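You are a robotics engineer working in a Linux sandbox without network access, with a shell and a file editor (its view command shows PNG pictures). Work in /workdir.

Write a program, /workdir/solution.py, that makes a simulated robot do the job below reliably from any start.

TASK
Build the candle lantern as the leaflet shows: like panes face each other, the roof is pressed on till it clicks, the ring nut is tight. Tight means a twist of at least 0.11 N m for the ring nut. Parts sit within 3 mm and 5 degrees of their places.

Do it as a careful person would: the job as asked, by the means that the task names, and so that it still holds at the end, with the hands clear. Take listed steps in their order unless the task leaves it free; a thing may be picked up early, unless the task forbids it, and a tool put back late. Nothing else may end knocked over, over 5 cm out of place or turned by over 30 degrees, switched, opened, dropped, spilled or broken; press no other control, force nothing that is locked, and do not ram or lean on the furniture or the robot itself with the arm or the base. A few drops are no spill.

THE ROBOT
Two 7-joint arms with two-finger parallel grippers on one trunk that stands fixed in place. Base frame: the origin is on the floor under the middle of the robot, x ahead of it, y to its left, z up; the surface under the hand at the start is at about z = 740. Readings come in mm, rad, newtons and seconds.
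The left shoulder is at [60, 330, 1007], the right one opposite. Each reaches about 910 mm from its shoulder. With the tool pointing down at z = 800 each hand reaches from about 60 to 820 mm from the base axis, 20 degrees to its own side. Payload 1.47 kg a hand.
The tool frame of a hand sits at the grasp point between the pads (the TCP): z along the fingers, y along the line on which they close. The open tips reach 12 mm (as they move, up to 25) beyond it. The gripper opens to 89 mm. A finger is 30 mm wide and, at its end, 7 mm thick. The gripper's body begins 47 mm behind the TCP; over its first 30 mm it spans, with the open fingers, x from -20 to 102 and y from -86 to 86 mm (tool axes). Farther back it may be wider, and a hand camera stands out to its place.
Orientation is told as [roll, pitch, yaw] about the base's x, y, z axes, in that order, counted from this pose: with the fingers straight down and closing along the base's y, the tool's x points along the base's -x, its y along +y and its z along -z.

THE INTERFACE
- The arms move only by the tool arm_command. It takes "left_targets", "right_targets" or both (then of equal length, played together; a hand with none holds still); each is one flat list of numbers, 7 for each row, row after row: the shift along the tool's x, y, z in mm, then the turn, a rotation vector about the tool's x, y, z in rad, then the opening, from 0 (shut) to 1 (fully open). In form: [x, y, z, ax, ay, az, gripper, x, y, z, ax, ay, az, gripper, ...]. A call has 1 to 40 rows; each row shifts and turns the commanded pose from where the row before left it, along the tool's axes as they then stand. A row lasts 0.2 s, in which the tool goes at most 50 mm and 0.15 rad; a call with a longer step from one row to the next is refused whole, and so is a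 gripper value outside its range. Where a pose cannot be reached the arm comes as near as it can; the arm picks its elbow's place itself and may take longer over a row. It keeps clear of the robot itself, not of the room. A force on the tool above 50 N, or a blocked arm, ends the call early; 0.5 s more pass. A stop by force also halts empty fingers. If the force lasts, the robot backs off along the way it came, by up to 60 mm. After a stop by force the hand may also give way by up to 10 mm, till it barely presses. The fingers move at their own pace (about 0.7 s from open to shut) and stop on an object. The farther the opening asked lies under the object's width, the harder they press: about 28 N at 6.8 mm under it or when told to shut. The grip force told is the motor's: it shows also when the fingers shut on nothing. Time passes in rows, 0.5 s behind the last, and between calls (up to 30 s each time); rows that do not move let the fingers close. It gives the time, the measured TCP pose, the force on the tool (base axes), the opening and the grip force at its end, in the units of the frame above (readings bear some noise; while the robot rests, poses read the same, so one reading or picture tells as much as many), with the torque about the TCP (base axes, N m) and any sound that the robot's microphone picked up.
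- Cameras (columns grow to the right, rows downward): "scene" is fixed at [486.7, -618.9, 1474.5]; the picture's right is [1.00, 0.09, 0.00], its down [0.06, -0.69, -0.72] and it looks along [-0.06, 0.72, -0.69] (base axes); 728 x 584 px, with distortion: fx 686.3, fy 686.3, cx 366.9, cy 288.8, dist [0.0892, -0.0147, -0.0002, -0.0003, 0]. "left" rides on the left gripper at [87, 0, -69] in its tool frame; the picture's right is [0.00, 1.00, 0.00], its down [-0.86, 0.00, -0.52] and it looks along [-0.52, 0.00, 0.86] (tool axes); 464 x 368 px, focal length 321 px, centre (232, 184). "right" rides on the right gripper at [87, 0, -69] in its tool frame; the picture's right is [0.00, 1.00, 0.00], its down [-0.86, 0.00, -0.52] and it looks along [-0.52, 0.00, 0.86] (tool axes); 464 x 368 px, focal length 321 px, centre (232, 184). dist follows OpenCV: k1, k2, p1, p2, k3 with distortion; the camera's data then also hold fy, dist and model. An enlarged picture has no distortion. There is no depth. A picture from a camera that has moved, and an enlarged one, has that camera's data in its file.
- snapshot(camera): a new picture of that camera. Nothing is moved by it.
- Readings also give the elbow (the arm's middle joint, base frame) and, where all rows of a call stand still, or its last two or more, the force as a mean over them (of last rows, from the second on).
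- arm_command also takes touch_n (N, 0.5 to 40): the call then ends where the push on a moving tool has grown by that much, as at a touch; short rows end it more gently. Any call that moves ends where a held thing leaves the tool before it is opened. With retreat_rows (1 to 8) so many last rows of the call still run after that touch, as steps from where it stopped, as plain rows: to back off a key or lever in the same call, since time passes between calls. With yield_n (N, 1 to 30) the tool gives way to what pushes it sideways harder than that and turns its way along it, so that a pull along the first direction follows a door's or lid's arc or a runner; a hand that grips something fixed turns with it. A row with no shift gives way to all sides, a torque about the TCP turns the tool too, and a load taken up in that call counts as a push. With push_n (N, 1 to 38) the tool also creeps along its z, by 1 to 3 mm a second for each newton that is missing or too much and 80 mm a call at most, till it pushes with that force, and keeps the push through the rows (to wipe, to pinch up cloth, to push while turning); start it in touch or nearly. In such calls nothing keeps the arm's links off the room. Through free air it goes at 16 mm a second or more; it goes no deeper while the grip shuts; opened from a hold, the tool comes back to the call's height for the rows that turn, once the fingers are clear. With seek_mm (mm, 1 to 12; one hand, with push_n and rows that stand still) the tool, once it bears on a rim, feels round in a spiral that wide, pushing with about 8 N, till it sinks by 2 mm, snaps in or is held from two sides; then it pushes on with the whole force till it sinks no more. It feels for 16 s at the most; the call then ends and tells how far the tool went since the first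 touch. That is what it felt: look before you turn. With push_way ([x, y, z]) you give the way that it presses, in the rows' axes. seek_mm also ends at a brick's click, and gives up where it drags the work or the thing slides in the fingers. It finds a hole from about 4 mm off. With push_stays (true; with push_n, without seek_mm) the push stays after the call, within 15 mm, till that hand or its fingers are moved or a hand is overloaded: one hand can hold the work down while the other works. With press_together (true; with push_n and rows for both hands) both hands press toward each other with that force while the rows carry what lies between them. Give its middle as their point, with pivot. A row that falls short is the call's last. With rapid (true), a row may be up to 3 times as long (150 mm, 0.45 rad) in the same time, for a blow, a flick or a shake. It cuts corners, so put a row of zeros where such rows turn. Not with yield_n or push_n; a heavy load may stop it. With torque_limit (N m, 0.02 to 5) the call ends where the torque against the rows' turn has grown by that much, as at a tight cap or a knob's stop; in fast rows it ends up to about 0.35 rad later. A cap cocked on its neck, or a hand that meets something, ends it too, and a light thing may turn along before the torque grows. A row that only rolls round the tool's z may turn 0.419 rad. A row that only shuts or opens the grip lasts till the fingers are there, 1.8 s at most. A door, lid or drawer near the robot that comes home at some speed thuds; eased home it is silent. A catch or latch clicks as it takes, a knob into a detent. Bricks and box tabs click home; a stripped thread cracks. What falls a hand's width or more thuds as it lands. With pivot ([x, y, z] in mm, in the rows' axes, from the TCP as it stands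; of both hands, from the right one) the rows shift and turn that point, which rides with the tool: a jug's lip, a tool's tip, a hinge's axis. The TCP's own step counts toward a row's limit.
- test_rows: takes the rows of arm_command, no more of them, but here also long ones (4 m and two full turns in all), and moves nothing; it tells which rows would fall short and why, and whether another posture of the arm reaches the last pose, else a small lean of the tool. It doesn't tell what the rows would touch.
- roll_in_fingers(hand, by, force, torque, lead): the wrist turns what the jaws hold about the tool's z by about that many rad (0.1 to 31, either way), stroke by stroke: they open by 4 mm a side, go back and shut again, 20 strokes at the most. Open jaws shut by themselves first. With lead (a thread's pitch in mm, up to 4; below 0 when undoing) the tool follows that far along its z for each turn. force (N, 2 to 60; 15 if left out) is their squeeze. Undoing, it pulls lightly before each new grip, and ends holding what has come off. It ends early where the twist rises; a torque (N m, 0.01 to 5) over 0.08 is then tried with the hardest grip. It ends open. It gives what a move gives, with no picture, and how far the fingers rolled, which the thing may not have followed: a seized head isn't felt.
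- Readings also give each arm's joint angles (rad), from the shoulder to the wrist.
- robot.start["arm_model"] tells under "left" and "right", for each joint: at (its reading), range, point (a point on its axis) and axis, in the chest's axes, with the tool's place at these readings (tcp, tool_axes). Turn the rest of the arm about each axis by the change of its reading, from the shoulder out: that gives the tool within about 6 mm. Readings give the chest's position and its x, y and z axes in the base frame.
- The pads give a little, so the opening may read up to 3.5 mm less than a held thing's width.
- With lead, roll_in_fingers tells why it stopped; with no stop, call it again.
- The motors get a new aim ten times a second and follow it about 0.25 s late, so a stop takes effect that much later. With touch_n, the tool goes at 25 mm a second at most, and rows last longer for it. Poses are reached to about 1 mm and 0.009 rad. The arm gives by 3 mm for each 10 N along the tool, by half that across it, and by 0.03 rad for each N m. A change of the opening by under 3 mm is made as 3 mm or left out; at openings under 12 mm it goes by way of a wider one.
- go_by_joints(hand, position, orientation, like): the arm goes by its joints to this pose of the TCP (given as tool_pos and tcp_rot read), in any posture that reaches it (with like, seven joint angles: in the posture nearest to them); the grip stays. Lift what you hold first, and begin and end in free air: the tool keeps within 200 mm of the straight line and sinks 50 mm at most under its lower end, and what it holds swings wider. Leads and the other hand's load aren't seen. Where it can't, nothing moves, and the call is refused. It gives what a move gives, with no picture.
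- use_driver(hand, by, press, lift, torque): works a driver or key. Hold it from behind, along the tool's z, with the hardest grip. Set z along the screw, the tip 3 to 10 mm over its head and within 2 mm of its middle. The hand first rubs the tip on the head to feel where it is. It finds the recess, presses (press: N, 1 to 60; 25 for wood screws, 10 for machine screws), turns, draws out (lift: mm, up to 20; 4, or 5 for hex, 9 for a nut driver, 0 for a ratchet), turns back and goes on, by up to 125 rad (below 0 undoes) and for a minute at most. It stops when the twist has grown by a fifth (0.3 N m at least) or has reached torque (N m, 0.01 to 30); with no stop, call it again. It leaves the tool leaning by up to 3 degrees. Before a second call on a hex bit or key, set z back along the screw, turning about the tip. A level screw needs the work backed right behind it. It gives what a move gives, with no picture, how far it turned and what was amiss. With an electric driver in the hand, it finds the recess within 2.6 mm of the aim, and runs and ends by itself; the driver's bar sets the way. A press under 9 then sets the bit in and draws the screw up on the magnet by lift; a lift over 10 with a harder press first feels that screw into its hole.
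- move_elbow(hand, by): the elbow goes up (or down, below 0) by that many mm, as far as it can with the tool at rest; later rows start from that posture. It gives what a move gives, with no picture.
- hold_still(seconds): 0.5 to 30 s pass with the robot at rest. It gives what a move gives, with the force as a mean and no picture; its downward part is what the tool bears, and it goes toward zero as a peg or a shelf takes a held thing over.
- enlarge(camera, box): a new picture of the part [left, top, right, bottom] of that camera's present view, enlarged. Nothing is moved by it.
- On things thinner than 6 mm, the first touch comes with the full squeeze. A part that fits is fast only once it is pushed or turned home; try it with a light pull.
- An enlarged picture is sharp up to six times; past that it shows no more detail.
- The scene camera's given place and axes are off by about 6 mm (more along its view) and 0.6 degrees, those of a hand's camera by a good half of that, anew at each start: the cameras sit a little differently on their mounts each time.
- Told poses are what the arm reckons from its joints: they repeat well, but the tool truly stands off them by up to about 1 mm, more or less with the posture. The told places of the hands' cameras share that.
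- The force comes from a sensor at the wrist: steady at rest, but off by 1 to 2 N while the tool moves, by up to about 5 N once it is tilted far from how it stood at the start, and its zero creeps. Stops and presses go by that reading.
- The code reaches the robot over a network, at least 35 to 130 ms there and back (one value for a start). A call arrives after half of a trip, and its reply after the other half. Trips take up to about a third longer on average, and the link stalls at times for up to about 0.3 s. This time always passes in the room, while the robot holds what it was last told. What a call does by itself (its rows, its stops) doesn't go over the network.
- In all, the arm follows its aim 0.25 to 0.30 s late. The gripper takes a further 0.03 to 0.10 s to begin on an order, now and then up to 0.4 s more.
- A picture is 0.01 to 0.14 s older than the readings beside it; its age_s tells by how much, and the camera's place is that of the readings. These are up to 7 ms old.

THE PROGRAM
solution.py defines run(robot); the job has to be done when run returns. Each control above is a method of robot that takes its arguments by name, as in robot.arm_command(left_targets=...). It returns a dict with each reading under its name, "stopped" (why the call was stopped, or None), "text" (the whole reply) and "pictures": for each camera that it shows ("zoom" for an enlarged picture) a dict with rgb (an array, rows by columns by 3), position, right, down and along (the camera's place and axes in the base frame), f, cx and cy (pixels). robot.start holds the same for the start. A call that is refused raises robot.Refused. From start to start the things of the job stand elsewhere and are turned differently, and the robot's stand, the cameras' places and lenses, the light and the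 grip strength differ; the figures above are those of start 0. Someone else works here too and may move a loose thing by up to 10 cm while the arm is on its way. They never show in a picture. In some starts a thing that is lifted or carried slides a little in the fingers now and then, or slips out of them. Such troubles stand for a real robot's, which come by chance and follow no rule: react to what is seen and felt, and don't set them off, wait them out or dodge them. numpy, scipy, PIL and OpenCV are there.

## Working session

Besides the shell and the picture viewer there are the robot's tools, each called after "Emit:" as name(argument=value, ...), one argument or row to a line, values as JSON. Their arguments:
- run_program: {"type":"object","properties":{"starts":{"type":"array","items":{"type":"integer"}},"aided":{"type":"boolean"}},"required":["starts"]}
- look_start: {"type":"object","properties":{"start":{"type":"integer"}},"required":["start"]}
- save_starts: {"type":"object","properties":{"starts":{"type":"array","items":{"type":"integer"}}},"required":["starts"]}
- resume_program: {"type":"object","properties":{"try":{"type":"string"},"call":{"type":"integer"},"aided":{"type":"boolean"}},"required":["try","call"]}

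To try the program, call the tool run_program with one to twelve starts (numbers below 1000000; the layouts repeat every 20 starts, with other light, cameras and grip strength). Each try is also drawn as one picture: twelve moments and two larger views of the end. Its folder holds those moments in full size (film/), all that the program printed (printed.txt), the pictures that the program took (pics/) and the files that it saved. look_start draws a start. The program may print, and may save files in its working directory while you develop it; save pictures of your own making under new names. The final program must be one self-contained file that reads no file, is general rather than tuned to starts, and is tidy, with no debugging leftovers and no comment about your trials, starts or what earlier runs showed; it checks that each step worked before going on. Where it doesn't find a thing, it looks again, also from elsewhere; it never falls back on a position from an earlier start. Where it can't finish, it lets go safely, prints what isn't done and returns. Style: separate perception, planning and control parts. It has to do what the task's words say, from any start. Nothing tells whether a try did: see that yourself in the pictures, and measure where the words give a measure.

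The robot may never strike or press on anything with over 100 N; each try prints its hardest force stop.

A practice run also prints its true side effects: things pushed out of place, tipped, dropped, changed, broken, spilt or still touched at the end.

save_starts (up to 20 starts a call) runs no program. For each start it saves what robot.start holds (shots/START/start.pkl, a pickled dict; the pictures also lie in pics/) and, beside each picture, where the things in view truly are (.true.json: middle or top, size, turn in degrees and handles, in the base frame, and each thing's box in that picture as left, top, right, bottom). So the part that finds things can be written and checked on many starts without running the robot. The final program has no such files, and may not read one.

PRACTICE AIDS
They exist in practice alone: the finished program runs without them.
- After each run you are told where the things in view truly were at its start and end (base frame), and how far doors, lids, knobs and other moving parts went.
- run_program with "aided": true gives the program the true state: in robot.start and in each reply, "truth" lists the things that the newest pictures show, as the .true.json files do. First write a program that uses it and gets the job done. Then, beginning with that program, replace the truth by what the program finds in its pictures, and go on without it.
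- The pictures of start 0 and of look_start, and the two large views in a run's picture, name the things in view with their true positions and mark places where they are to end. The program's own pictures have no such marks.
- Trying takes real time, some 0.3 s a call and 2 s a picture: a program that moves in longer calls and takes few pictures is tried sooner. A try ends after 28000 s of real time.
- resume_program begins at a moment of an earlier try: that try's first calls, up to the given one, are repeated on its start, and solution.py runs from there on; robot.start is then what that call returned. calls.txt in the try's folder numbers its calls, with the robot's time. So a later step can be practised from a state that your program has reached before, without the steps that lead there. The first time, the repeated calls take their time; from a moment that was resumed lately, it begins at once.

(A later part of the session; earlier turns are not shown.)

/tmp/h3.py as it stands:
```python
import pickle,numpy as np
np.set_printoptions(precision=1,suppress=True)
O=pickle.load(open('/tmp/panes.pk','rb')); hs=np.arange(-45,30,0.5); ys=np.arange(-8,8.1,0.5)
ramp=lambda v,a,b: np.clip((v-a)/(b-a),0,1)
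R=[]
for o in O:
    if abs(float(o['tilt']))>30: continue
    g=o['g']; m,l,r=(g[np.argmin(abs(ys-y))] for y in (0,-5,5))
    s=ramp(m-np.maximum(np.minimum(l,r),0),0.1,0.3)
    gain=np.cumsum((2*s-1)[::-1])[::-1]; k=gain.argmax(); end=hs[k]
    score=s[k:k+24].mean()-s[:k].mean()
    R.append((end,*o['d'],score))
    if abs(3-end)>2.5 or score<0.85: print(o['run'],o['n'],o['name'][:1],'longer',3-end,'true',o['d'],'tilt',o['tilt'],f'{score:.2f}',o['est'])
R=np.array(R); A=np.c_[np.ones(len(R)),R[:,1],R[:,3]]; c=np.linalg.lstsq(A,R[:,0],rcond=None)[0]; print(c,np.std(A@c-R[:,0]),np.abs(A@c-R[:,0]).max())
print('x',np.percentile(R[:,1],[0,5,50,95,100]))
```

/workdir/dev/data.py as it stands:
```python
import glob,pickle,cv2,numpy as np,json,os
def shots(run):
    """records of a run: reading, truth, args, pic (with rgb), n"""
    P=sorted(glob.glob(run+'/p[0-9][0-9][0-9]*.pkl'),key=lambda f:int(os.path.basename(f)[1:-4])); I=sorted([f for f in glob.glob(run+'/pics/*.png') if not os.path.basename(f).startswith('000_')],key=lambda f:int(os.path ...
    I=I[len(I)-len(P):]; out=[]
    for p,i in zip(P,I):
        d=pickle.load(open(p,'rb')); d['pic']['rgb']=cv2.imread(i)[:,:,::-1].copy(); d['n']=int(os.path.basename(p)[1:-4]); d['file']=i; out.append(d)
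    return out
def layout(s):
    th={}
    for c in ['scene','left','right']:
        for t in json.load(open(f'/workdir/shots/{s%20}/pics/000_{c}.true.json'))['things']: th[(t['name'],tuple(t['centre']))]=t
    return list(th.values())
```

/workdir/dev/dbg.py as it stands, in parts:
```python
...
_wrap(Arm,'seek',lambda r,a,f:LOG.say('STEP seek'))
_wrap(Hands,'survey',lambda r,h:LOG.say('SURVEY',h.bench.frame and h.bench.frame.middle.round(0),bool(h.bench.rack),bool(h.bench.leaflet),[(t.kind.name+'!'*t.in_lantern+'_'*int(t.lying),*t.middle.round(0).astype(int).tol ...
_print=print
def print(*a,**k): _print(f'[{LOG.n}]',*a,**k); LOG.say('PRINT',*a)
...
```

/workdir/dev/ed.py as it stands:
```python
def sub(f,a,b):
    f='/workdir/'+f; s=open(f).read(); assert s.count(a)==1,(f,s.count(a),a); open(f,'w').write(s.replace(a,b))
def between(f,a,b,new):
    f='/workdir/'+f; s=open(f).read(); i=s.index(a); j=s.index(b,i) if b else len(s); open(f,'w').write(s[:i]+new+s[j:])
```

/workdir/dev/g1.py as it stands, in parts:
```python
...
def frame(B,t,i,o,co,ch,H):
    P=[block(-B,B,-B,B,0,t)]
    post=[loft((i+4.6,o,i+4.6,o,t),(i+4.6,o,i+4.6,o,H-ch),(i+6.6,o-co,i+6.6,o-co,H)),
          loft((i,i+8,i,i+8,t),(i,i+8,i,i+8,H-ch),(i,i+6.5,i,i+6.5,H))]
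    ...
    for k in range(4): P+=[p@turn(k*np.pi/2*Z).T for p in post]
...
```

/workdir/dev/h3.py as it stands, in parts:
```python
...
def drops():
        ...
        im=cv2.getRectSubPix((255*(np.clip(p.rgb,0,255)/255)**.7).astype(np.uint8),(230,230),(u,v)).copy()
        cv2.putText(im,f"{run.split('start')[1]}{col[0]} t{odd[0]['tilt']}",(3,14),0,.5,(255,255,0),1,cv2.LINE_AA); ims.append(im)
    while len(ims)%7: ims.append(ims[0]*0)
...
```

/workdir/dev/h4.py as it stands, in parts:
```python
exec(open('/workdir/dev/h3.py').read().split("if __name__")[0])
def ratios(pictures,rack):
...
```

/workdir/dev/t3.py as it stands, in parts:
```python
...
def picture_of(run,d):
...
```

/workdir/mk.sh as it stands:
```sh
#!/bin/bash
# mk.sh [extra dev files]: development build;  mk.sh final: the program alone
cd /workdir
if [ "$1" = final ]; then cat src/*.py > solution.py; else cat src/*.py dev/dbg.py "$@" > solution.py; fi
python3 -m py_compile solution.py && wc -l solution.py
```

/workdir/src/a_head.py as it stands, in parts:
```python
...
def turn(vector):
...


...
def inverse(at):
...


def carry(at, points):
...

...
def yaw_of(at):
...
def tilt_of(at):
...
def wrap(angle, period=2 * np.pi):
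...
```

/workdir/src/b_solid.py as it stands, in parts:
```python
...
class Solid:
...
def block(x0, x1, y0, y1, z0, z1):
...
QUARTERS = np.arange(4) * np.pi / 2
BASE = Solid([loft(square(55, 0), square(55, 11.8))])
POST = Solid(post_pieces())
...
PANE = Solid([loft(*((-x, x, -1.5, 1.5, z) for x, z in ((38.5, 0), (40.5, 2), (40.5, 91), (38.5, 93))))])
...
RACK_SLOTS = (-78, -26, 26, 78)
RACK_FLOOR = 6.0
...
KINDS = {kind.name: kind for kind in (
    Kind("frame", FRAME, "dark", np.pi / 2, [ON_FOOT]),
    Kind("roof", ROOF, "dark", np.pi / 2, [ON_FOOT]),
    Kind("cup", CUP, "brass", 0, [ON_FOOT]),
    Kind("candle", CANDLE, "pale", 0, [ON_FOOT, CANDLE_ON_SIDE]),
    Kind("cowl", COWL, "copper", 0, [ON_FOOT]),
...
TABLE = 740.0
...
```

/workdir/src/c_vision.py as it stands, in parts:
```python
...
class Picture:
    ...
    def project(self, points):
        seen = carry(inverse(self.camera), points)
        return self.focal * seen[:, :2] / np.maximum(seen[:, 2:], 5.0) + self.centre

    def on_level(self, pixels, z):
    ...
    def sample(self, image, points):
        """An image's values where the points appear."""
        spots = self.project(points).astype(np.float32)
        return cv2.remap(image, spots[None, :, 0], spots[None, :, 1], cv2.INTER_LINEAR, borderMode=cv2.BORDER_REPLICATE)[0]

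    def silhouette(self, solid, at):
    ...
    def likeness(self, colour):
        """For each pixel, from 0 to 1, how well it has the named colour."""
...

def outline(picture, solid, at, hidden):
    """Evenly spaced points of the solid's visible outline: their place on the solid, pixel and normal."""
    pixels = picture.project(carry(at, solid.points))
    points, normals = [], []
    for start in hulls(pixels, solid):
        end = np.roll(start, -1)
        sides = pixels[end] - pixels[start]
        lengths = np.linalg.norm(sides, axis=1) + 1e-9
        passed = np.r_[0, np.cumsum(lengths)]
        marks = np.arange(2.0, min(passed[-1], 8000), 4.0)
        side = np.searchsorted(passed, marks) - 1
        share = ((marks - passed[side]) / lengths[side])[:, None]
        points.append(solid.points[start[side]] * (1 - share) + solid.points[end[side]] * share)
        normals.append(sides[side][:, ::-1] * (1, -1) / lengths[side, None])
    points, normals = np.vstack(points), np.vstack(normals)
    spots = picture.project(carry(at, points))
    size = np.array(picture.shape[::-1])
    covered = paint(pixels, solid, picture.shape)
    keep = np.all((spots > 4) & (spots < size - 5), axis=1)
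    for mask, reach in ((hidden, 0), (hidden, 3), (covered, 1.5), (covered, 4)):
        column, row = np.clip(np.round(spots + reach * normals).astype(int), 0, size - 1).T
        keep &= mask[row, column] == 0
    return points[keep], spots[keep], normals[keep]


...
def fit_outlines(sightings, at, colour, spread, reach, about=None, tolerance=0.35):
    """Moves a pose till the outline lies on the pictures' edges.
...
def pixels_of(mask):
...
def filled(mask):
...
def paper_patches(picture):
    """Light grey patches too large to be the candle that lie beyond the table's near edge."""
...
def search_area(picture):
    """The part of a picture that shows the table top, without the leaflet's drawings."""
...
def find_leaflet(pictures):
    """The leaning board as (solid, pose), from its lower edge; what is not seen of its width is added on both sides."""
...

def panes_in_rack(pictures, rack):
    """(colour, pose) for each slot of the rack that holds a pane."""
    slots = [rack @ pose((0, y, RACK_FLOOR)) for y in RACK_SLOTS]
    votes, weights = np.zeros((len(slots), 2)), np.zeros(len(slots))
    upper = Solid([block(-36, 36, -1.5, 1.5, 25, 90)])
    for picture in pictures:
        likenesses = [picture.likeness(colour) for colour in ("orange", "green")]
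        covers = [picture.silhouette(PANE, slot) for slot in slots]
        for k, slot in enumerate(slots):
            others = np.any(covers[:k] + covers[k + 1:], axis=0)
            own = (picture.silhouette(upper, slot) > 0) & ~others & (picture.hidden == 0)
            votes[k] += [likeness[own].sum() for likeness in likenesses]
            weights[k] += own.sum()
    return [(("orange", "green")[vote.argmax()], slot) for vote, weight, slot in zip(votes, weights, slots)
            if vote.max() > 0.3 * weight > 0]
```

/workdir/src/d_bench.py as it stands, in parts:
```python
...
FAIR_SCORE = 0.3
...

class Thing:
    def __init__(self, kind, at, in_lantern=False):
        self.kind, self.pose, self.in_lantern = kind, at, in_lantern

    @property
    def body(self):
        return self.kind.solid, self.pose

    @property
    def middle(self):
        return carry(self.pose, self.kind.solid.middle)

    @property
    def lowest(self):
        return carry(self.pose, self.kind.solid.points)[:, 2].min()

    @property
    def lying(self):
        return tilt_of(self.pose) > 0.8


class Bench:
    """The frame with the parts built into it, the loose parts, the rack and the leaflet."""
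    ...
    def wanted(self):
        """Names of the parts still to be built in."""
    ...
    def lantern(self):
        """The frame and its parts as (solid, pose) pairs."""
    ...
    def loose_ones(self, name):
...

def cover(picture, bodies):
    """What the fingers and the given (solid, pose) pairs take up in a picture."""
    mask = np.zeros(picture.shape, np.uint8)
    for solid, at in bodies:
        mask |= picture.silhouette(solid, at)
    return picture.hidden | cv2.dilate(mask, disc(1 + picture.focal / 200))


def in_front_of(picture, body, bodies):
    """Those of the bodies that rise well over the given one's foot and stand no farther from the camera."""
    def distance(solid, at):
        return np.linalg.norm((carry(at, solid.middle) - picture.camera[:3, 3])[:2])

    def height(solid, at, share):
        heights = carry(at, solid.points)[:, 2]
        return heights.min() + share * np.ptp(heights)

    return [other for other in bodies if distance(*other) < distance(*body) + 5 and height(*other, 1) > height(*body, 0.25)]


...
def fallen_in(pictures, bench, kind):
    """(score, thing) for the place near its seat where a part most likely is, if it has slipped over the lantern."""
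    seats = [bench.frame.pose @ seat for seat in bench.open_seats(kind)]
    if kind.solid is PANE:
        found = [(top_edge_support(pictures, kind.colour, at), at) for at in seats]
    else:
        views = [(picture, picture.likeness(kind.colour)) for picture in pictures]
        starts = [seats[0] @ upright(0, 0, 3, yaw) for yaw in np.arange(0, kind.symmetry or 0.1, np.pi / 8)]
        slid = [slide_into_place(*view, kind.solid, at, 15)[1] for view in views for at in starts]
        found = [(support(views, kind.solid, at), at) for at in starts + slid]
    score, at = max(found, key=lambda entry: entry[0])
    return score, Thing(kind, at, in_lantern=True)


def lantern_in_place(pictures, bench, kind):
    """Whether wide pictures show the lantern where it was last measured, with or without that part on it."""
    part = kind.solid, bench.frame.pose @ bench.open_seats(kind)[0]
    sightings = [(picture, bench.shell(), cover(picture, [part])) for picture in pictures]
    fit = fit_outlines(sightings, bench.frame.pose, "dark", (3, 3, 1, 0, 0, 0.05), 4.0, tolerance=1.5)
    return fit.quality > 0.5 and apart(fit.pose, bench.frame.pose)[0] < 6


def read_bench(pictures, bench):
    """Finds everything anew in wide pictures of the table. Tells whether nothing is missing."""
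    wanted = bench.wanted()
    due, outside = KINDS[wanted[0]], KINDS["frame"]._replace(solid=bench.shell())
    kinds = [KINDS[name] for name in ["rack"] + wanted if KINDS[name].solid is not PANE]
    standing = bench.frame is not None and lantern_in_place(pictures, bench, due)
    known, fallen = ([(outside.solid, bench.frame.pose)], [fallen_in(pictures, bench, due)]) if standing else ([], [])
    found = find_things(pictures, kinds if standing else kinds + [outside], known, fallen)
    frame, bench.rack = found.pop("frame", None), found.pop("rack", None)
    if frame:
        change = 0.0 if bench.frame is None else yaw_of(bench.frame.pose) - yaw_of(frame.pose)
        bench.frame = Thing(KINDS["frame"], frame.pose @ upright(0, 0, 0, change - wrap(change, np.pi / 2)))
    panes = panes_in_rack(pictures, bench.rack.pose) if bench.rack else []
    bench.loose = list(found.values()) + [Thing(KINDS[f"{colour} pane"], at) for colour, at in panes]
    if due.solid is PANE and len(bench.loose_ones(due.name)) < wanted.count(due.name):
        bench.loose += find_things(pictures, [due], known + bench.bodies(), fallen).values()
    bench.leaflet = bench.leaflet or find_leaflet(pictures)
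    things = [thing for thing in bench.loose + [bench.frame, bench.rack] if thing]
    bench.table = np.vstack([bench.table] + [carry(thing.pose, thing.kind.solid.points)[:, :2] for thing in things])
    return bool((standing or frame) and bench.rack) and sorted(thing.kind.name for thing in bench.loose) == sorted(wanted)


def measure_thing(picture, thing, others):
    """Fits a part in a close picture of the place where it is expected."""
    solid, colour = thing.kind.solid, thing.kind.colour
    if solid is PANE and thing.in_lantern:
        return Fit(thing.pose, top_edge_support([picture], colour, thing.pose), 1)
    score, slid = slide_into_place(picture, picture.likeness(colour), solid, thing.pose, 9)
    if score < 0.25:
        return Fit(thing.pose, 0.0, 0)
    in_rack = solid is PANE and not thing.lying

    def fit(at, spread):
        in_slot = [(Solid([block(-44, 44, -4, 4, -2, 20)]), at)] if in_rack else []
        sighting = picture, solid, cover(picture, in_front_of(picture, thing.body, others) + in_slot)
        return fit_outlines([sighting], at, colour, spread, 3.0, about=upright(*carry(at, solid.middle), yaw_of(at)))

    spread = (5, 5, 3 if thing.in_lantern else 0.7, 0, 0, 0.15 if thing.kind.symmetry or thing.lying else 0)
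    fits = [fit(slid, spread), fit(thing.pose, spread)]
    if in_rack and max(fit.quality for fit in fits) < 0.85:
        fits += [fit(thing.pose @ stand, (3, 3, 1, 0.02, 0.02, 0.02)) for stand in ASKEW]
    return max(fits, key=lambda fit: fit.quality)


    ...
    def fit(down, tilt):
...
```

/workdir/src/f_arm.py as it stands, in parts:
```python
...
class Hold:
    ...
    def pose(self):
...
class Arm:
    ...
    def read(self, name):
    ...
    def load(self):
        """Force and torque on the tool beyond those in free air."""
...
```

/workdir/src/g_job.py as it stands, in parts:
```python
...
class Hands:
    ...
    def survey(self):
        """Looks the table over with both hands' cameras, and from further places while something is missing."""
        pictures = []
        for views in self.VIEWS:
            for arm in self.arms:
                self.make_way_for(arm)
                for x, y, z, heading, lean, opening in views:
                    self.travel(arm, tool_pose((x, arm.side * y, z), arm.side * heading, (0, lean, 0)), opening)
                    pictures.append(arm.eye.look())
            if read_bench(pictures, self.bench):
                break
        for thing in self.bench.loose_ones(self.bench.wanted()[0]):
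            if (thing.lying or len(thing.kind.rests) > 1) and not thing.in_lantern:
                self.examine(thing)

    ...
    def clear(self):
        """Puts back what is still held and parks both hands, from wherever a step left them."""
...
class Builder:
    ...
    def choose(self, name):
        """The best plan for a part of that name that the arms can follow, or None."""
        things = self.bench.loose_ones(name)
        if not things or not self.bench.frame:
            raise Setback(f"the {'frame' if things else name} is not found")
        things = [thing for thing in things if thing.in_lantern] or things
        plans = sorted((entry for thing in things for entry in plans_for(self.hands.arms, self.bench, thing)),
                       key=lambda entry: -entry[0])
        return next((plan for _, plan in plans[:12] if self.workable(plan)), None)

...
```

```bash
cd /workdir && cat dev/t3.py | head -30; sed -i '1s/.split("if __name__")\[0\]/.rsplit("if __name__",1)[0]/' dev/h4.py && ./mk.sh && time python3 dev/h4.py
```

```text
import sys,glob,pickle; sys.path.insert(0,'/workdir/dev')
exec(''.join(open(f).read() for f in sorted(glob.glob('/workdir/src/*.py'))))
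from data import shots
np.set_printoptions(precision=2,suppress=True,linewidth=200)
def picture_of(run,d):
    h=d['args']['camera']; st=pickle.load(open(sorted(glob.glob(run+'/state*.pk'))[-1],'rb'))['arms'][h=='right']; shot=d['pic']; r=d['reading']
    l,_,rr=np.linalg.svd(np.column_stack([shot["right"],shot["down"],shot["along"]]))
    return Picture(shot,pose(r[h+'_tool_pos'],l@rr@CAMERA_MOUNT[:3,:3].T),st['mount'],r[h+'_grip_width'],st['tint'])
if __name__=='__main__':
  run='runs/016_start6'; S={d['n']:d for d in shots(run)}; ims=[]
  for n in (82,83):
    p=picture_of(run,S[n]); k=KINDS['orange pane']; at=p.tool@pose_in_hand(k)
    hs=np.arange(-30,40,3.0); c=p.contrast('orange')
    for y in (0,4):
        sp=p.project(carry(at,[(-40.5,y,z) for z in hs])).astype(np.float32)
        print(n,y,cv2.remap(c,sp[None,:,0],sp[None,:,1],1)[0])
    u,v=p.project(carry(at,[(-40.5,0,0)]))[0]; im=cv2.getRectSubPix(p.rgb,(60,80),(u,v)); im=cv2.resize(im,None,fx=5,fy=5,interpolation=cv2.INTER_CUBIC); cv2.line(im,(0,200),(60,200),(255,255,0)); ims.append(im)
  cv2.imwrite('view/a.png',(255*(np.clip(np.hstack(ims),0,255)/255)**.7)[:,:,::-1])
1907 solution.py
real 187 [(np.float64(0.0), '034_start52', 0), (np.float64(0.0), '041_start1012', 0), (np.float64(0.44), '042_start1g', 3630), (np.float64(0.44), '042_start1o', 3623), (np.float64(0.51), '034_start52', 528), (np.float64(0.56), '034_start52', 1312), (np.float64(0.57), '041_start1012', 622), (np.float64(0.59), '042_start8o', 401), (np.float64(0.62), '038_start1009', 1511), (np.float64(0.62), '042_start7o', 1519), (np.float64(0.63), '041_start1012', 1129), (np.float64(0.64), '041_start1009', 1504)]
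phantom 49 [(np.float64(0.85), '042_start10o', 1755), (np.float64(0.84), '042_start10g', 1765), (np.float64(0.82), '042_start6g', 3984), (np.float64(0.76), '042_start3g', 2395), (np.float64(0.75), '042_start13g', 2382), (np.float64(0.65), '042_start7o', 1437), (np.float64(0.64), '042_start7g', 1422), (np.float64(0.61), '042_start4g', 1082), (np.float64(0.6), '042_start4o', 1117), (np.float64(0.47), '042_start8g', 1135), (np.float64(0.43), '042_start6g', 3285), (np.float64(0.41), '042_start3g', 2292)]
real	0m24.111s
user	0m17.464s
sys	0m1.350s
```

```bash
cd /workdir && cp -r src old/src_g && cat > /tmp/ed1.py <<'EOF'
exec(open('/workdir/dev/ed.py').read())
sub('src/c_vision.py','''        return self.focal * seen[:, :2] / np.maximum(seen[:, 2:], 5.0) + self.centre''','''        return self.focal * seen[..., :2] / np.maximum(seen[..., 2:], 5.0) + self.centre''')
sub('src/c_vision.py','''        """An image's values where the points appear."""
        spots = self.project(points).astype(np.float32)
        return cv2.remap(image, spots[None, :, 0], spots[None, :, 1], cv2.INTER_LINEAR, borderMode=cv2.BORDER_REPLICATE)[0]
''','''        """An image's values where the points of a row, or of several rows, appear."""
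        spots = self.project(points).astype(np.float32)
        values = cv2.remap(image, *np.atleast_2d(spots[..., 0], spots[..., 1]), cv2.INTER_LINEAR, borderMode=cv2.BORDER_REPLICATE)
        return values.reshape(spots.shape[:-1] + image.shape[2:])
''')
EOF
python3 /tmp/ed1.py && cat > dev/h5.py <<'EOF'
exec(open('/workdir/dev/h3.py').read().rsplit("if __name__",1)[0])
import time
def pane_scores(views, middles, axes):
    face = np.array([(x, 0, z) for x in np.linspace(-36, 36, 8) for z in np.linspace(-42, 42, 9)])
    points, scores = middles[:, None] + face @ axes.transpose(0, 2, 1), 0.0
    for picture, vote in views:
        sights = middles - picture.camera[:3, 3]
        slants = np.abs(np.sum(sights * axes[:, :, 1], 1)) / np.linalg.norm(sights, axis=1)
        scores += slants * picture.sample(vote, points).mean(1)
    return scores

def hunt_pane(views):
    chance = np.random.default_rng(0)
    rays = [picture.on_level(pixels_of(vote > 0.3), TABLE + height) for picture, vote in views for height in (2, 25, 50, 70)]
    if not sum(map(len, rays)):
        return 0.0, np.eye(4)
    middles, turns = chance.choice(np.vstack(rays), 4000), Rotation.random(4000, chance)
    for spread in np.geomspace(20, 1, 24):
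        axes = turns.as_matrix()
        middles[:, 2] = np.maximum(middles[:, 2], TABLE + np.abs(axes[:, 2]) @ PANE_HALF)
        scores = pane_scores(views, middles, axes)
        best = np.argsort(-scores)[:int(20 + 8 * spread)]
        found = scores[best[0]], pose(middles[best[0]], axes[best[0]]) @ pose(-PANE.middle)
        parents = chance.choice(best, 800)
        middles = middles[parents] + chance.normal(0, spread / 2, (800, 3))
        turns = turns[parents] * Rotation.from_rotvec(chance.normal(0, spread / 60, (800, 3)))
    return found
PANE_HALF=np.array([40.5,1.5,46.5])
def votes(pictures,colour,bodies):
    views=[]
    for p in pictures:
        v=((p.likeness(colour)-0.35)*(1-cover(p,bodies))).astype(np.float32)
        for patch in paper_patches(p): v[filled(patch)>0]=0
        v[[0,-1]]=0; v[:,[0,-1]]=0
        views.append((p,v))
    return views
def bench_of(st,pics):
    b=Bench(); b.frame=Thing(KINDS['frame'],st['frame']); b.rack=Thing(KINDS['rack'],st['rack']); b.built=[(KINDS[n],s) for n,s in st['built']]; b.table=st['table']
    b.leaflet=st['leaflet'] and (Solid(st['leaflet'][0]),st['leaflet'][1]); b.loose=[Thing(KINDS[n],p) for n,p in st['loose']]
    return b
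if __name__=='__main__':
  ims=[]
  for run,st,col,s,odd in drops():
    if not odd: continue
    pics=[picture_of(run,d) for d in s[:10]]; b=bench_of(st,pics); t=odd[0]
    bodies=b.lantern()+[x.body for x in b.loose if 'pane' not in x.kind.name or True]
    t0=time.process_time(); V=votes(pics,col,bodies); t1=time.process_time(); sc,at=hunt_pane(V); t2=time.process_time()
    fits=[]
    for q in (0,np.pi/2):
        a=at@pose(PANE.middle,turn(q*Y))@pose(-PANE.middle)
        S=[(p,PANE,cover(p,in_front_of(p,(PANE,a),bodies))) for p in pics]
        fits.append(fit_outlines(S,a,col,(5,5,5,.15,.15,.15),8.0,about=pose(carry(a,PANE.middle)),tolerance=1.0))
    f=max(fits,key=lambda f:f.quality); tl=lambda a:min(np.degrees(tilt_of(a)),180-np.degrees(tilt_of(a)))
    print(run[9:],col[0],f'sc {sc:.2f}',(carry(at,PANE.middle)-t['centre']).round(0),'fit',(carry(f.pose,PANE.middle)-t['centre']).round(1),[round(float(x.quality),2) for x in fits],f'tilt {tl(f.pose):.0f}/{min(t["tilt"],180-t["tilt"])} cpu {t1-t0:.1f} {t2-t1:.1f} {time.process_time()-t2:.1f}')
    p=picture_of(run,s[10]); im=(255*(np.clip(p.rgb,0,255)/255)**.7).astype(np.uint8).copy(); C=[(-40.5,0,0),(40.5,0,0),(40.5,0,93),(-40.5,0,93)]
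    for a,c in ((at,(255,0,255)),(f.pose,(0,255,255))): cv2.polylines(im,[(p.project(carry(a,C))*16).astype(np.int32)],True,c,1,cv2.LINE_AA,4)
    u,v=p.project([t['centre']])[0]; im=cv2.getRectSubPix(im,(230,230),(u,v)).copy(); cv2.putText(im,f"{run.split('start')[1]}{col[0]}",(3,14),0,.5,(255,255,0),1,cv2.LINE_AA); ims.append(im)
  while len(ims)%7: ims.append(ims[0]*0)
  cv2.imwrite('view/a.png',np.vstack([np.hstack(ims[i:i+7]) for i in range(0,len(ims),7)])[:,:,::-1])
EOF
time python3 dev/h5.py
```

```text
start0 o sc 1.43 [-2.  1.  2.] fit [-0.5  1.5 -0.3] [0.94, 0.55] tilt 89/90 cpu 0.2 0.5 0.1
start0 g sc 1.90 [ 1.  0. -5.] fit [-0.2  0.8 -1.2] [0.95, 0.58] tilt 81/82 cpu 0.2 0.5 0.1
start1 o sc 0.23 [ 44. 550. -32.] fit [ 43.2 548.1 -35.7] [0.38, 0.47] tilt 76/14 cpu 0.2 0.5 0.1
start1 g sc 2.54 [ 2. -3. -8.] fit [-0.6 -0.  -1.1] [0.83, 0.58] tilt 81/82 cpu 0.2 0.6 0.1
start2 o sc 1.59 [-2. -0. -1.] fit [ 0.1  0.4 -0.6] [0.89, 0.57] tilt 89/90 cpu 0.2 0.5 0.1
start3 o sc 1.18 [-3.  0.  2.] fit [-0.9  0.9 -0.9] [0.98, 0.58] tilt 90/90 cpu 0.2 0.5 0.1
start3 g sc 2.73 [ 3.  1. -6.] fit [-0.6  0.6 -1.1] [0.85, 0.47] tilt 90/90 cpu 0.2 0.5 0.1
start4 o sc 0.44 [ 0.  2. -3.] fit [ 5.6 -0.3  5.5] [0.6, 0.61] tilt 90/0 cpu 0.2 0.6 0.1
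start4 g sc 1.19 [ 0.  0. -3.] fit [-1.3  1.   0.2] [0.75, 0.53] tilt 33/33 cpu 0.2 0.6 0.1
start5 o sc 0.29 [ 130. -752.  -27.] fit [ 127.8 -753.6  -28.7] [0.71, 0.57] tilt 86/6 cpu 0.2 0.5 0.1
start5 g sc 0.96 [ 3.  1. -6.] fit [-0.5 -0.2  0.2] [0.96, 0.59] tilt 32/32 cpu 0.2 0.5 0.1
start6 o sc 3.01 [-1. -0.  2.] fit [-0.7  0.5  1.6] [0.92, 0.46] tilt 90/90 cpu 0.2 0.5 0.1
start6 g sc 3.27 [-1.  2.  1.] fit [-0.1  0.9  0.5] [0.89, 0.68] tilt 88/90 cpu 0.2 0.5 0.1
start7 o sc 0.70 [-3.  1. -3.] fit [-1.1 -0.7  0.6] [0.74, 0.63] tilt 1/0 cpu 0.2 0.5 0.1
start7 g sc 1.15 [ 1. -3. -6.] fit [-1.2 -1.8  1.6] [0.85, 0.52] tilt 39/37 cpu 0.2 0.6 0.1
start8 g sc 2.60 [-2. -1. -1.] fit [-1.8 -1.1  0.4] [0.93, 0.41] tilt 89/90 cpu 0.2 0.6 0.1
start10 o sc 3.15 [ 0. -0. -3.] fit [-0.3  0.2  0.3] [0.8, 0.63] tilt 89/90 cpu 0.2 0.5 0.1
start10 g sc 0.42 [-1.  0.  1.] fit [-0.4 -1.1  1.2] [0.78, 0.57] tilt 17/17 cpu 0.2 0.6 0.1
start13 g sc 1.82 [-1.  3.  2.] fit [-1.4  0.2  0.6] [0.77, 0.53] tilt 49/50 cpu 0.2 0.5 0.1
start16 o sc 2.60 [-0.  1. -3.] fit [ 0.7 -0.4 -2.9] [0.79, 0.42] tilt 75/70 cpu 0.2 0.5 0.1
real	0m19.964s
user	0m18.563s
sys	0m0.929s
```

View /workdir/view/a.png

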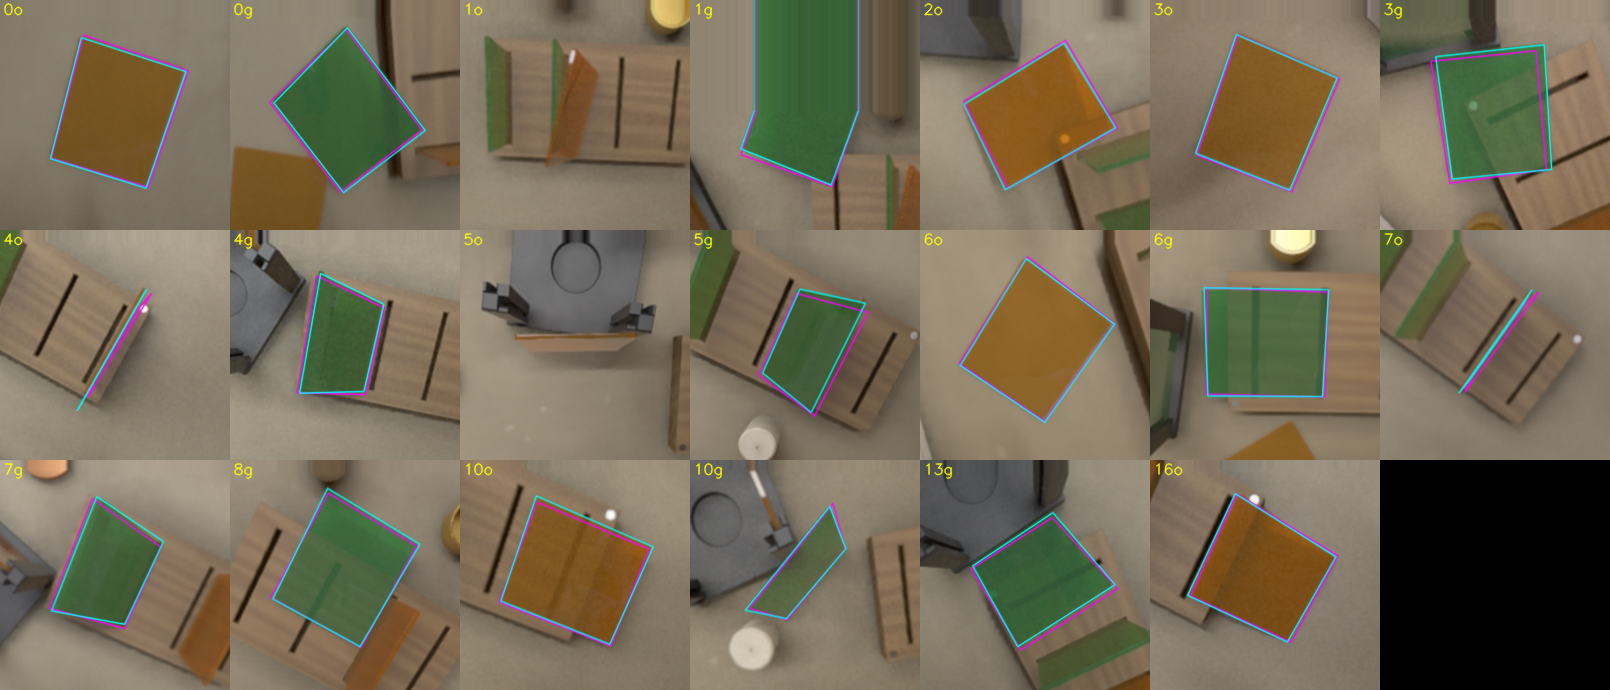

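```bash
cd /workdir && cat dev/s1.py dev/p1.py dev/p2.py | cut -c1-260
```

```text
# offline: replays the surveys of runs
exec(open('/workdir/dev/t3.py').read().split("if __name__")[0])
import re,time
def bench_from(st):
    B=Bench()
    if st['frame'] is not None: B.frame=Thing(KINDS['frame'],st['frame'])
    if st['leaflet']: B.leaflet=(Solid(st['leaflet'][0]),st['leaflet'][1])
    B.built=[(KINDS[n],p) for n,p in st['built']]; return B
def surveys(run):
    S={d['n']:d for d in shots(run)}; cur=[]; states=sorted(glob.glob(run+'/state*.pk'))
    for l in open(run+'/log.txt'):
        m=re.match(r'(\d+) \S* snapshot',l)
        if m and S[int(m[1])]['reading'][S[int(m[1])]['args']['camera']+'_tool_pos'][2]>1070: cur.append(S[int(m[1])])
        if '# SURVEY' in l and cur:
            prev=[f for f in states if int(f[-7:-3])<cur[0]['n']]
            yield cur,(bench_from(pickle.load(open(prev[-1],'rb'))) if prev else Bench()); cur=[]
_search=search; SC={}
def search(pictures,kind,*a):
    r=_search(pictures,kind,*a); SC[kind.name]=r; return r
_fi=fallen_in
def fallen_in(*a):
    r=_fi(*a); SC['fallen']=r; return r
if __name__=='__main__':
  for run in sorted(r for a in sys.argv[1:] for r in glob.glob(f'runs/{a}*')):
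    for ds,B in surveys(run):
        SC.clear(); t0=time.time(); P=[picture_of(run,d) for d in ds]; ok=read_bench(P[:4],B)
        if not ok and len(P)>4: ok=read_bench(P,B) and 'second'
        T=[t for d in ds for t in d['truth'] or []]; errs=[]
        for th in B.loose:
            c=[np.linalg.norm((t['centre']-th.middle)[:2]) for t in T if th.kind.name.split()[0] in t['name']]
            if c and min(c)>7: errs.append((th.kind.name,round(min(c))))
        def rests(n):
            r=SC.get(n,[]); return '/'.join(f"{max([s for s,a in r if (tilt_of(a)>.8)==l],default=0):.2f}" for l in(False,True))
        print(run[5:],ds[0]['n'],ok,errs,'candle',rests('candle'),'nut',rests('nut'),'fallen',f"{SC['fallen'][1].kind.name} {SC['fallen'][0]:.2f}" if 'fallen' in SC else '-',f'{time.time()-t0:.1f}s')
# offline: plans for all layouts from the true places
import json,pickle,time,types
exec(''.join(open(f'/workdir/src/{f}.py').read() for f in ('a_head','b_solid','c_vision','d_bench','e_plan','f_arm','g_job')))
exec(open('/workdir/dev/data.py').read())
def bench_of(s):
    b=Bench(); L=layout(s); seen=set()
    extra={}
    for t in L:
        n=t['name']; c=np.array(t['centre']); y=np.radians(t['yaw']); k=next((k for k in KINDS if k.split()[0] in n),None)
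        if 'leaflet' in n: b.leaflet=(Solid([loft((-215,215,0,193,0),(-215,215,131,137,266))]),upright(*(c[:2]-68*np.array([np.cos(y+np.pi/2),np.sin(y+np.pi/2)])),TABLE,y))
        elif k=='frame': b.frame=Thing(KINDS[k],upright(c[0],c[1],TABLE,y))
        elif k=='nut': b.loose.append(Thing(KINDS[k],upright(c[0],c[1],TABLE,y)@pose(-carry(NUT_ON_SIDE,NUT.middle)*(1,1,0))@NUT_ON_SIDE))
        elif k: b.loose.append(Thing(KINDS[k],upright(c[0],c[1],TABLE+(6 if 'pane' in k else 0),y)))
    P=[t.middle for t in b.loose if t.kind.solid is PANE]; m=np.mean(P,0); b.rack=Thing(KINDS['rack'],upright(m[0],m[1],TABLE))
    b.table=np.vstack([carry(t.pose,t.kind.solid.points)[:,:2] for t in b.loose+[b.frame,b.rack]])
    return b
def arms_of(s):
    r=types.SimpleNamespace(start=pickle.load(open(f'/workdir/shots/{s}/start.pkl','rb'))); l=Link(r); return [Arm(l,h) for h in HANDS]
if __name__=='__main__':
  for k in ('cup','candle','orange pane','roof'):
    kind=KINDS[k]; b=Bench(); seat=seats_of(kind,b,None)[0]; tool=seat@inverse(pose_in_hand(kind)); pts=carry(tool,hand_cloud(GRASPS[kind.solid].width+15))
    others=[(Solid([p]),np.eye(4)) for p in FRAME.pieces]+([(CUP,pose(6.5*Z))] if k!='cup' else [])+([(CANDLE,pose(9*Z))] if k not in('cup','candle') else [])+([(PANE,upright(x,y,11.8,a)) for x,y,a in((46,0,np.pi/2),(-46,0,np.pi/2),(0,-46,0))] if 'pane' in k e
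    print(k,'room in frame',round(clearance(pts,others),1))
  for s in range(20):
    b=bench_of(s); arms=arms_of(s); out=[]
    for name in ORDER:
        th=b.loose_ones(name)
        if not th: out.append('?'); b.built.append((KINDS[name],np.eye(4))); continue
        P=sorted((e for t in th for e in plans_for(arms,b,t)),key=lambda e:-e[0])
        if not P: out.append('RELAY' if plan_relay(arms,b,th[0]) else 'NONE'); b.loose.remove(th[0]); b.built.append((KINDS[name],seats_of(KINDS[name],b,arms[0])[0])); continue
        p=P[0][1]; g=p.thing.pose@p.grasp.on_part; pl=b.frame.pose@p.seat@inverse(pose_in_hand(p.thing.kind))
        out.append(f"{p.picker.hand[0]}{p.picker.wrist_turn(g):.0f}>{p.builder.wrist_turn(pl):.0f}:{p.room:.0f}/{room_for(pl,GRASPS[p.thing.kind.solid].opening,b.surroundings(p.thing)):.0f}"+('^' if 'pane' in name and g[2,3]>835 else ''))
        if p.room<5 and 'pane' not in name:
            a,gr,at=plan_relay(arms,b,p.thing); out.append(f"[{a.hand} w{gr.width} lean {(p.thing.pose@gr.on_part)[2,0]:.2f} room {room_for(p.thing.pose@gr.on_part,gr.opening,b.bodies(p.thing)):.0f} to {at[:2,3].round()}]")
        b.loose.remove(p.thing); b.built.append((p.thing.kind,p.seat))
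    print(s,*out)
# offline: each part moved by up to 10 cm; is there a plan or a relay?
exec(open('/workdir/dev/p1.py').read().split("if __name__")[0])
import sys
rng=np.random.default_rng(1); from collections import Counter; C=Counter()
for s in range(20):
    b=bench_of(s); arms=arms_of(s)
    for name in ORDER:
        th=b.loose_ones(name)
        if not th: b.built.append((KINDS[name],np.eye(4))); continue
        t=th[0]; home=t.pose.copy()
        if t.kind.solid is not PANE:
          for k in range(14):
            a=rng.uniform(0,6.28); t.pose=shifted(turned(home,carry(home,t.kind.solid.middle),rng.uniform(-.5,.5)),rng.uniform(50,100)*np.array([np.cos(a),np.sin(a),0]))
            if clearance(carry(t.pose,t.kind.solid.points),b.bodies(t))<8: continue
            P=plans_for(arms,b,t)
            if P and P[0][1].room>=5: C[name,'direct']+=1; continue
            r=plan_relay(arms,b,t)
            if r is None: C[name,'NONE']+=1; print(s,name,t.middle.round(),'none',bool(P)); continue
            a,gr,at=r; room=room_for(t.pose@gr.on_part,gr.opening,b.bodies(t)); room2=room_for(at@gr.on_part,gr.opening,b.bodies(t)); on=plans_for(arms,b,Thing(t.kind,at),instead_of=t)[0][1].room
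            ok=min(room,room2)>1 and on>=5; C[name,'relay' if ok else 'TIGHT']+=1
            if not ok: print(s,name,t.middle.round(),f'direct {P[0][1].room if P else -1:.0f} pick {room:.0f} put {room2:.0f} onward {on:.0f}')
        t.pose=home; P=sorted((e for t in th for e in plans_for(arms,b,t)),key=lambda e:-e[0])
        b.loose.remove(P[0][1].thing if P else t); b.built.append((t.kind,P[0][1].seat if P else seats_of(t.kind,b,arms[0])[0]))
print(sorted(C.items()))
```

```bash
cd /workdir && cat > /tmp/ed2.py <<'EOF'
exec(open('/workdir/dev/ed.py').read())
between('src/c_vision.py','def panes_in_rack(',None,'''def panes_in_rack(pictures, rack, strays):
    """(colour, pose) for each slot of the rack that holds a pane, seen past those at the poses in `strays`."""
    slots = [rack @ pose((0, y, RACK_FLOOR)) for y in RACK_SLOTS]
    votes, weights = np.zeros((len(slots), 2)), np.zeros(len(slots))
    upper = Solid([block(-36, 36, -1.5, 1.5, 25, 90)])
    for picture in pictures:
        likenesses = [picture.likeness(colour) for colour in ("orange", "green")]
        covers = [picture.silhouette(PANE, slot) for slot in slots] + [cover(picture, [(PANE, at) for at in strays])]
        for k, slot in enumerate(slots):
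            own = (picture.silhouette(upper, slot) > 0) & ~np.any(covers[:k] + covers[k + 1:], axis=0)
            votes[k] += [likeness[own].sum() for likeness in likenesses]
            weights[k] += own.sum()
    return [(("orange", "green")[vote.argmax()], slot) for vote, weight, slot in zip(votes, weights, slots)
            if vote.max() > 0.3 * weight > 0]


def pane_scores(views, middles, axes):
    """For many poses of a pane at once: the votes that its face collects in all (picture, votes) pairs."""
    face = np.array([(x, 0, z) for x in np.linspace(-36, 36, 8) for z in np.linspace(-42, 42, 9)])
    points, scores = middles[:, None] + face @ axes.transpose(0, 2, 1), 0.0
    for picture, votes in views:
        sights = middles - picture.camera[:3, 3]
        slants = np.abs(np.sum(sights * axes[:, :, 1], 1)) / np.linalg.norm(sights, axis=1)
        scores += slants * picture.sample(votes, points).mean(1)
    return scores


def hunt_pane(views):
    """(score, pose) of a pane that may rest in any way. Draws poses at random, ever closer round the best so far."""
    spots = np.vstack([picture.on_level(pixels_of(votes > 0.3), TABLE + height)
                       for picture, votes in views for height in (2, 25, 50, 70)])
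    if len(spots) == 0:
        return 0.0, np.eye(4)
    chance = np.random.default_rng(0)
    middles, turns = chance.choice(spots, 4000), Rotation.random(4000, chance)
    for spread in np.geomspace(20, 1, 24):
        parents = chance.choice(np.argsort(-pane_scores(views, middles, turns.as_matrix()))[:int(20 + 8 * spread)], 800)
        middles = middles[parents] + chance.normal(0, spread / 2, (800, 3))
        turns = turns[parents] * Rotation.from_rotvec(chance.normal(0, spread / 60, (800, 3)))
        middles[:, 2] = np.maximum(middles[:, 2], TABLE + np.abs(turns.as_matrix()[:, 2]) @ np.ptp(PANE.points, axis=0) / 2)
    scores = pane_scores(views, middles, turns.as_matrix())
    best = scores.argmax()
    return scores[best], pose(middles[best], turns[best].as_matrix()) @ pose(-PANE.middle)
''')
s=open('/workdir/src/d_bench.py').read(); i=s.index('def cover('); j=s.index('def in_front_of'); cov=s[i:j]
sub('src/d_bench.py',cov,'')
sub('src/c_vision.py','def outline(picture',cov+'def outline(picture')
sub('src/d_bench.py','''class Thing:
    def __init__(self, kind, at, in_lantern=False):
        self.kind, self.pose, self.in_lantern = kind, at, in_lantern
''','''class Thing:
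    """Something seen on the bench. `within` is "slot" for a pane in the rack, "lantern" for a part that fell into that."""

    def __init__(self, kind, at, within=None):
        self.kind, self.pose, self.within = kind, at, within
''')
sub('src/d_bench.py','Thing(kind, at, in_lantern=True)','Thing(kind, at, "lantern")')
sub('src/d_bench.py','''def lantern_in_place(''','''def pane_votes(pictures, kind, bodies):
    """(picture, votes) pairs: for a pane where no known body explains its colour, against one where nothing hides it."""
    views, coloured = [], [(solid, at) for solid, at in bodies if solid not in (BASE, POST)]
    for picture in pictures:
        votes = picture.likeness(kind.colour) * search_area(picture) * (1 - cover(picture, coloured))
        votes -= 0.35 * (1 - cover(picture, bodies))
        views.append((picture, np.pad(votes[1:-1, 1:-1], 1).astype(np.float32)))
    return views


def fit_stray_pane(pictures, kind, at, bodies):
    """Fits the outline of a pane that is roughly known but for which of its sides is the longer. Its top points up."""
    def swung(at, by):
        return at @ pose(PANE.middle, turn(by)) @ pose(-PANE.middle)

    sightings = [(picture, PANE, cover(picture, in_front_of(picture, (PANE, at), bodies))) for picture in pictures]
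    fits = [fit_outlines(sightings, swung(at, angle * Y), kind.colour, (5, 5, 5, 0.15, 0.15, 0.15), 8.0,
                         about=pose(carry(at, PANE.middle)), tolerance=1.0) for angle in QUARTERS[:2]]
    at = max(fits, key=lambda fit: fit.quality - 0.3 * abs(fit.pose[2, 0])).pose
    return max((swung(at, np.pi * axis) for axis in (0 * X, X, Y, Z)), key=lambda at: at[2, 1] + at[2, 2])


def stray_pane(pictures, bench, kind, fallen):
    """The pane of that kind that has been dropped, or None. One that lies over the rack makes empty slots look full."""
    slotted, count = bench.loose_ones(kind.name), bench.wanted().count(kind.name)
    for score, thing in fallen:
        if score > FAIR_SCORE and len(slotted) < count:
            return thing

    def scores(things, views):
        return [pane_scores(views, thing.middle[None], thing.pose[None, :3, :3])[0] for thing in things]

    options, plain = [], pane_votes(pictures, kind, bench.bodies(bench.rack, *slotted))
    for kept in itertools.combinations(slotted, min(count - 1, len(slotted))):
        rest, sure = [thing for thing in slotted if thing not in kept], sum(scores(kept, plain))
        views = pane_votes(pictures, kind, bench.bodies(bench.rack, *rest))
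        score, at = hunt_pane(views)
        if score > 0.025 * len(pictures) and all(np.linalg.norm(carry(at, PANE.middle) - thing.middle) > 12 for thing in rest):
            options.append((sure + score, at, rest))
        options += [(sure + 1.2 * score, None, rest) for score in scores(rest, views)]
    _, at, rest = max(options, key=lambda option: option[0], default=(0, None, []))
    return None if at is None else Thing(kind, fit_stray_pane(pictures, kind, at, bench.bodies(bench.rack, *rest)))


def lantern_in_place(''')
between('src/d_bench.py','    panes = panes_in_rack(pictures, bench.rack.pose)','def measure_thing','''    bench.leaflet = bench.leaflet or find_leaflet(pictures)

    def loose(*strays):
        slots = panes_in_rack(pictures, bench.rack.pose, [stray.pose for stray in strays]) if bench.rack else []
        return [*found.values(), *strays] + [Thing(KINDS[f"{colour} pane"], at, "slot") for colour, at in slots]

    bench.loose = loose()
    stray = stray_pane(pictures, bench, due, fallen) if due.solid is PANE else None
    if stray:
        bench.loose = loose(stray)
    things = [thing for thing in bench.loose + [bench.frame, bench.rack] if thing]
    bench.table = np.vstack([bench.table] + [carry(thing.pose, thing.kind.solid.points)[:, :2] for thing in things])
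    complete = sorted(thing.kind.name for thing in bench.loose) == sorted(wanted)
    return bool((standing or frame) and bench.rack and complete and not stray)


''')
sub('src/d_bench.py','Tells whether nothing is missing."""','Tells whether nothing is missing or astray."""')
sub('src/d_bench.py','if solid is PANE and thing.in_lantern:','if solid is PANE and thing.within == "lantern":')
sub('src/d_bench.py','in_rack = solid is PANE and not thing.lying','in_rack = thing.within == "slot"')
sub('src/d_bench.py','3 if thing.in_lantern else 0.7','3 if thing.within == "lantern" else 0.7')
sub('src/g_job.py','if (thing.lying or len(thing.kind.rests) > 1) and not thing.in_lantern:','if len(thing.kind.rests) > 1 and not thing.within:')
sub('src/g_job.py','if thing.in_lantern] or things','if thing.within == "lantern"] or things')
sub('dev/dbg.py',"'!'*t.in_lantern","{'lantern':'!','slot':'',None:'?'*('pane' in t.kind.name)}[t.within]")
EOF
python3 /tmp/ed2.py && cat > dev/h6.py <<'EOF'
# offline: read_bench on the dropped panes
exec(open('/workdir/dev/h3.py').read().rsplit("if __name__",1)[0])
import time
def bench_of(st):
    b=Bench(); b.frame=Thing(KINDS['frame'],st['frame']); b.built=[(KINDS[n],s) for n,s in st['built']]; b.table=st['table']
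    b.leaflet=st['leaflet'] and (Solid(st['leaflet'][0]),st['leaflet'][1]); return b
_h=hunt_pane; HS=[]
def hunt_pane(v):
    r=_h(v); HS.append(round(float(r[0]),2)); return r
def judge(b,T):
    out=[]
    for th in b.loose:
        if th.kind.solid is not PANE: continue
        c=[t for t in T if th.kind.colour in t['name']]; t=min(c,key=lambda t:np.linalg.norm(t['centre']-th.middle)) if c else None
        d=np.linalg.norm(t['centre']-th.middle) if t else 99
        out.append(th.kind.colour[0]+{'slot':'','lantern':'!',None:'?'}[th.within]+(f'(off {d:.0f})' if d>5 else '')+(f' tilt {np.degrees(tilt_of(th.pose)):.0f}/{t["tilt"]:.0f}' if not th.within and t else ''))
    return out
if __name__=='__main__':
  R={}
  for run,st,col,s,odd in drops():
    pics=[picture_of(run,d) for d in s[:10]]; b=bench_of(st); T=[t for d in s[:10] for t in d['truth']]; HS.clear(); t0=time.process_time()
    ok=read_bench(pics[:4],b); first=judge(b,T)
    if not ok: ok=read_bench(pics,b) and 'second'
    print(run[9:],col[0],'odd' if odd else 'in ',b.wanted().count(col+' pane'),ok,first,judge(b,T),HS,f'{time.process_time()-t0:.0f}s',flush=True)
    R[run,col]=(st,b.frame.pose,b.rack and b.rack.pose,[(t.kind.name,t.pose,t.within) for t in b.loose],odd)
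  pickle.dump(R,open('/tmp/h6.pk','wb'))
EOF
time python3 dev/h6.py
```

```text
start0 o odd 2 False ['o?(off 7) tilt 89/90', 'g', 'g', 'o'] ['o? tilt 89/90', 'g', 'g', 'o'] [0.38, 1.43] 6s
start0 g odd 2 False ['g? tilt 82/98', 'g', 'o'] ['g? tilt 81/98', 'g', 'o'] [0.72, 1.7] 6s
start1 o odd 1 False ['o? tilt 14/14', 'g', 'g'] ['o? tilt 14/14', 'g', 'g'] [0.22, 0.75] 7s
start1 g odd 2 False ['g? tilt 81/98', 'g'] ['g? tilt 82/98', 'o(off 24)'] [0.74, 1.91] 7s
start2 o odd 1 False ['o? tilt 90/90', 'g', 'g'] ['o? tilt 89/90', 'g', 'g'] [0.6, 1.13] 6s
start3 o odd 2 False ['o?(off 11) tilt 80/90', 'g', 'g', 'o'] ['o? tilt 90/90', 'g', 'g', 'o'] [0.29, 1.18] 6s
start3 g odd 1 False ['g? tilt 89/90', 'o'] ['g? tilt 90/90', 'o'] [1.29, 2.04] 6s
start4 o odd 1 False ['o?(off 31) tilt 1/0', 'g', 'g'] ['o? tilt 1/0', 'g', 'g'] [0.2, 0.44] 7s
start4 g odd 2 False ['g? tilt 33/33', 'g', 'o(off 22)'] ['g? tilt 33/33', 'g', 'o(off 21)'] [0.62, 1.22] 6s
start5 o odd 2 False ['o!(off 24)', 'g', 'g', 'o'] ['g', 'g', 'o'] [0.19] 5s
start5 g odd 2 False ['g?(off 19) tilt 42/32', 'g', 'o'] ['g? tilt 32/32', 'g', 'o'] [0.77, 0.52, 1.39, 0.97] 7s
start6 o odd 1 False ['o? tilt 89/90', 'g', 'g'] ['o? tilt 90/90', 'g', 'g'] [1.35, 2.87] 7s
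start6 g odd 1 False ['g? tilt 89/90'] ['g? tilt 88/90'] [1.8, 3.33] 7s
start7 o odd 1 False ['o? tilt 1/0', 'g', 'g'] ['o? tilt 1/0', 'g', 'g'] [0.3, 0.39] 6s
start7 g odd 2 False ['g? tilt 40/37', 'o(off 21)'] ['g? tilt 39/37', 'o(off 21)'] [0.5, 1.13] 6s
start8 o in  1 True ['g', 'g', 'o'] ['g', 'g', 'o'] [0.05] 2s
start8 g odd 1 False ['g? tilt 89/90', 'o'] ['g? tilt 89/90', 'o'] [1.07, 2.51] 6s
start10 o odd 1 False ['o? tilt 89/90', 'g', 'g'] ['o? tilt 89/90', 'g(off 18)'] [1.3, 3.14] 7s
start10 g odd 1 False ['g? tilt 17/17', 'o(off 27)'] ['g? tilt 17/17', 'o(off 27)'] [0.26, 0.53] 7s
start13 o in  1 True ['g', 'g', 'o'] ['g', 'g', 'o'] [0.0] 2s
start13 g odd 2 False ['g? tilt 49/50', 'g', 'o'] ['g?(off 12) tilt 57/50', 'g', 'o'] [0.62, 0.95, 1.23, 2.02] 8s
start16 o odd 2 False ['o? tilt 75/110', 'g', 'g', 'o'] ['o? tilt 75/110', 'g(off 20)'] [1.09, 1.96, 1.97] 7s
start16 g in  1 False ['g', 'o'] ['g?(off 15) tilt 2/0', 'o'] [0.16, 0.27] 6s
real	2m21.240s
user	2m22.162s
sys	0m1.566s
```

```bash
cd /workdir && cat > /tmp/a.py <<'EOF'
exec(open('/workdir/dev/h6.py').read().rsplit("if __name__",1)[0])
R=pickle.load(open('/tmp/h6.pk','rb'))
for (run,col),(st,fr,rack,loose,odd) in R.items():
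    d=inverse(st['rack'])@rack; print(run[9:],col[0],d[:2,3].round(0),round(np.degrees(wrap(yaw_of(d),np.pi))),[n[0] for n,p in st['loose'] if 'pane' in n],end=' | ')
EOF
python3 /tmp/a.py
```

```text
start0 o [-0.  0.] 0 ['g', 'g', 'o'] | start0 g [-0.  0.] 0 ['g', 'o'] | start1 o [ 0. -1.] 0 ['g', 'g'] | start1 g [-1.  0.] 0 ['g'] | start2 o [-0. -0.] 0 ['g', 'g'] | start3 o [-1.  1.] 0 ['g', 'g', 'o'] | start3 g [-1.  1.] 0 ['o'] | start4 o [-0. -0.] 0 ['g', 'g'] | start4 g [ 0. -0.] 0 ['g'] | start5 o [-1.  0.] 0 ['g', 'g', 'o'] | start5 g [-1. -0.] 0 ['g', 'o'] | start6 o [-1. -1.] 0 ['g', 'g'] | start6 g [-0. -1.] 0 [] | start7 o [1. 2.] 0 ['g', 'g'] | start7 g [0. 2.] 0 ['g'] | start8 o [0. 1.] 0 ['g', 'g'] | start8 g [0. 1.] 0 [] | start10 o [ 1. 34.] 0 ['g', 'g'] | start10 g [-0. -0.] 0 [] | start13 o [ 0. -1.] 0 ['g', 'g'] | start13 g [-0. -0.] 0 ['g'] | start16 o [-0. 71.] 0 ['g', 'g', 'o'] | start16 g [0. 0.] 0 ['o'] | 
```

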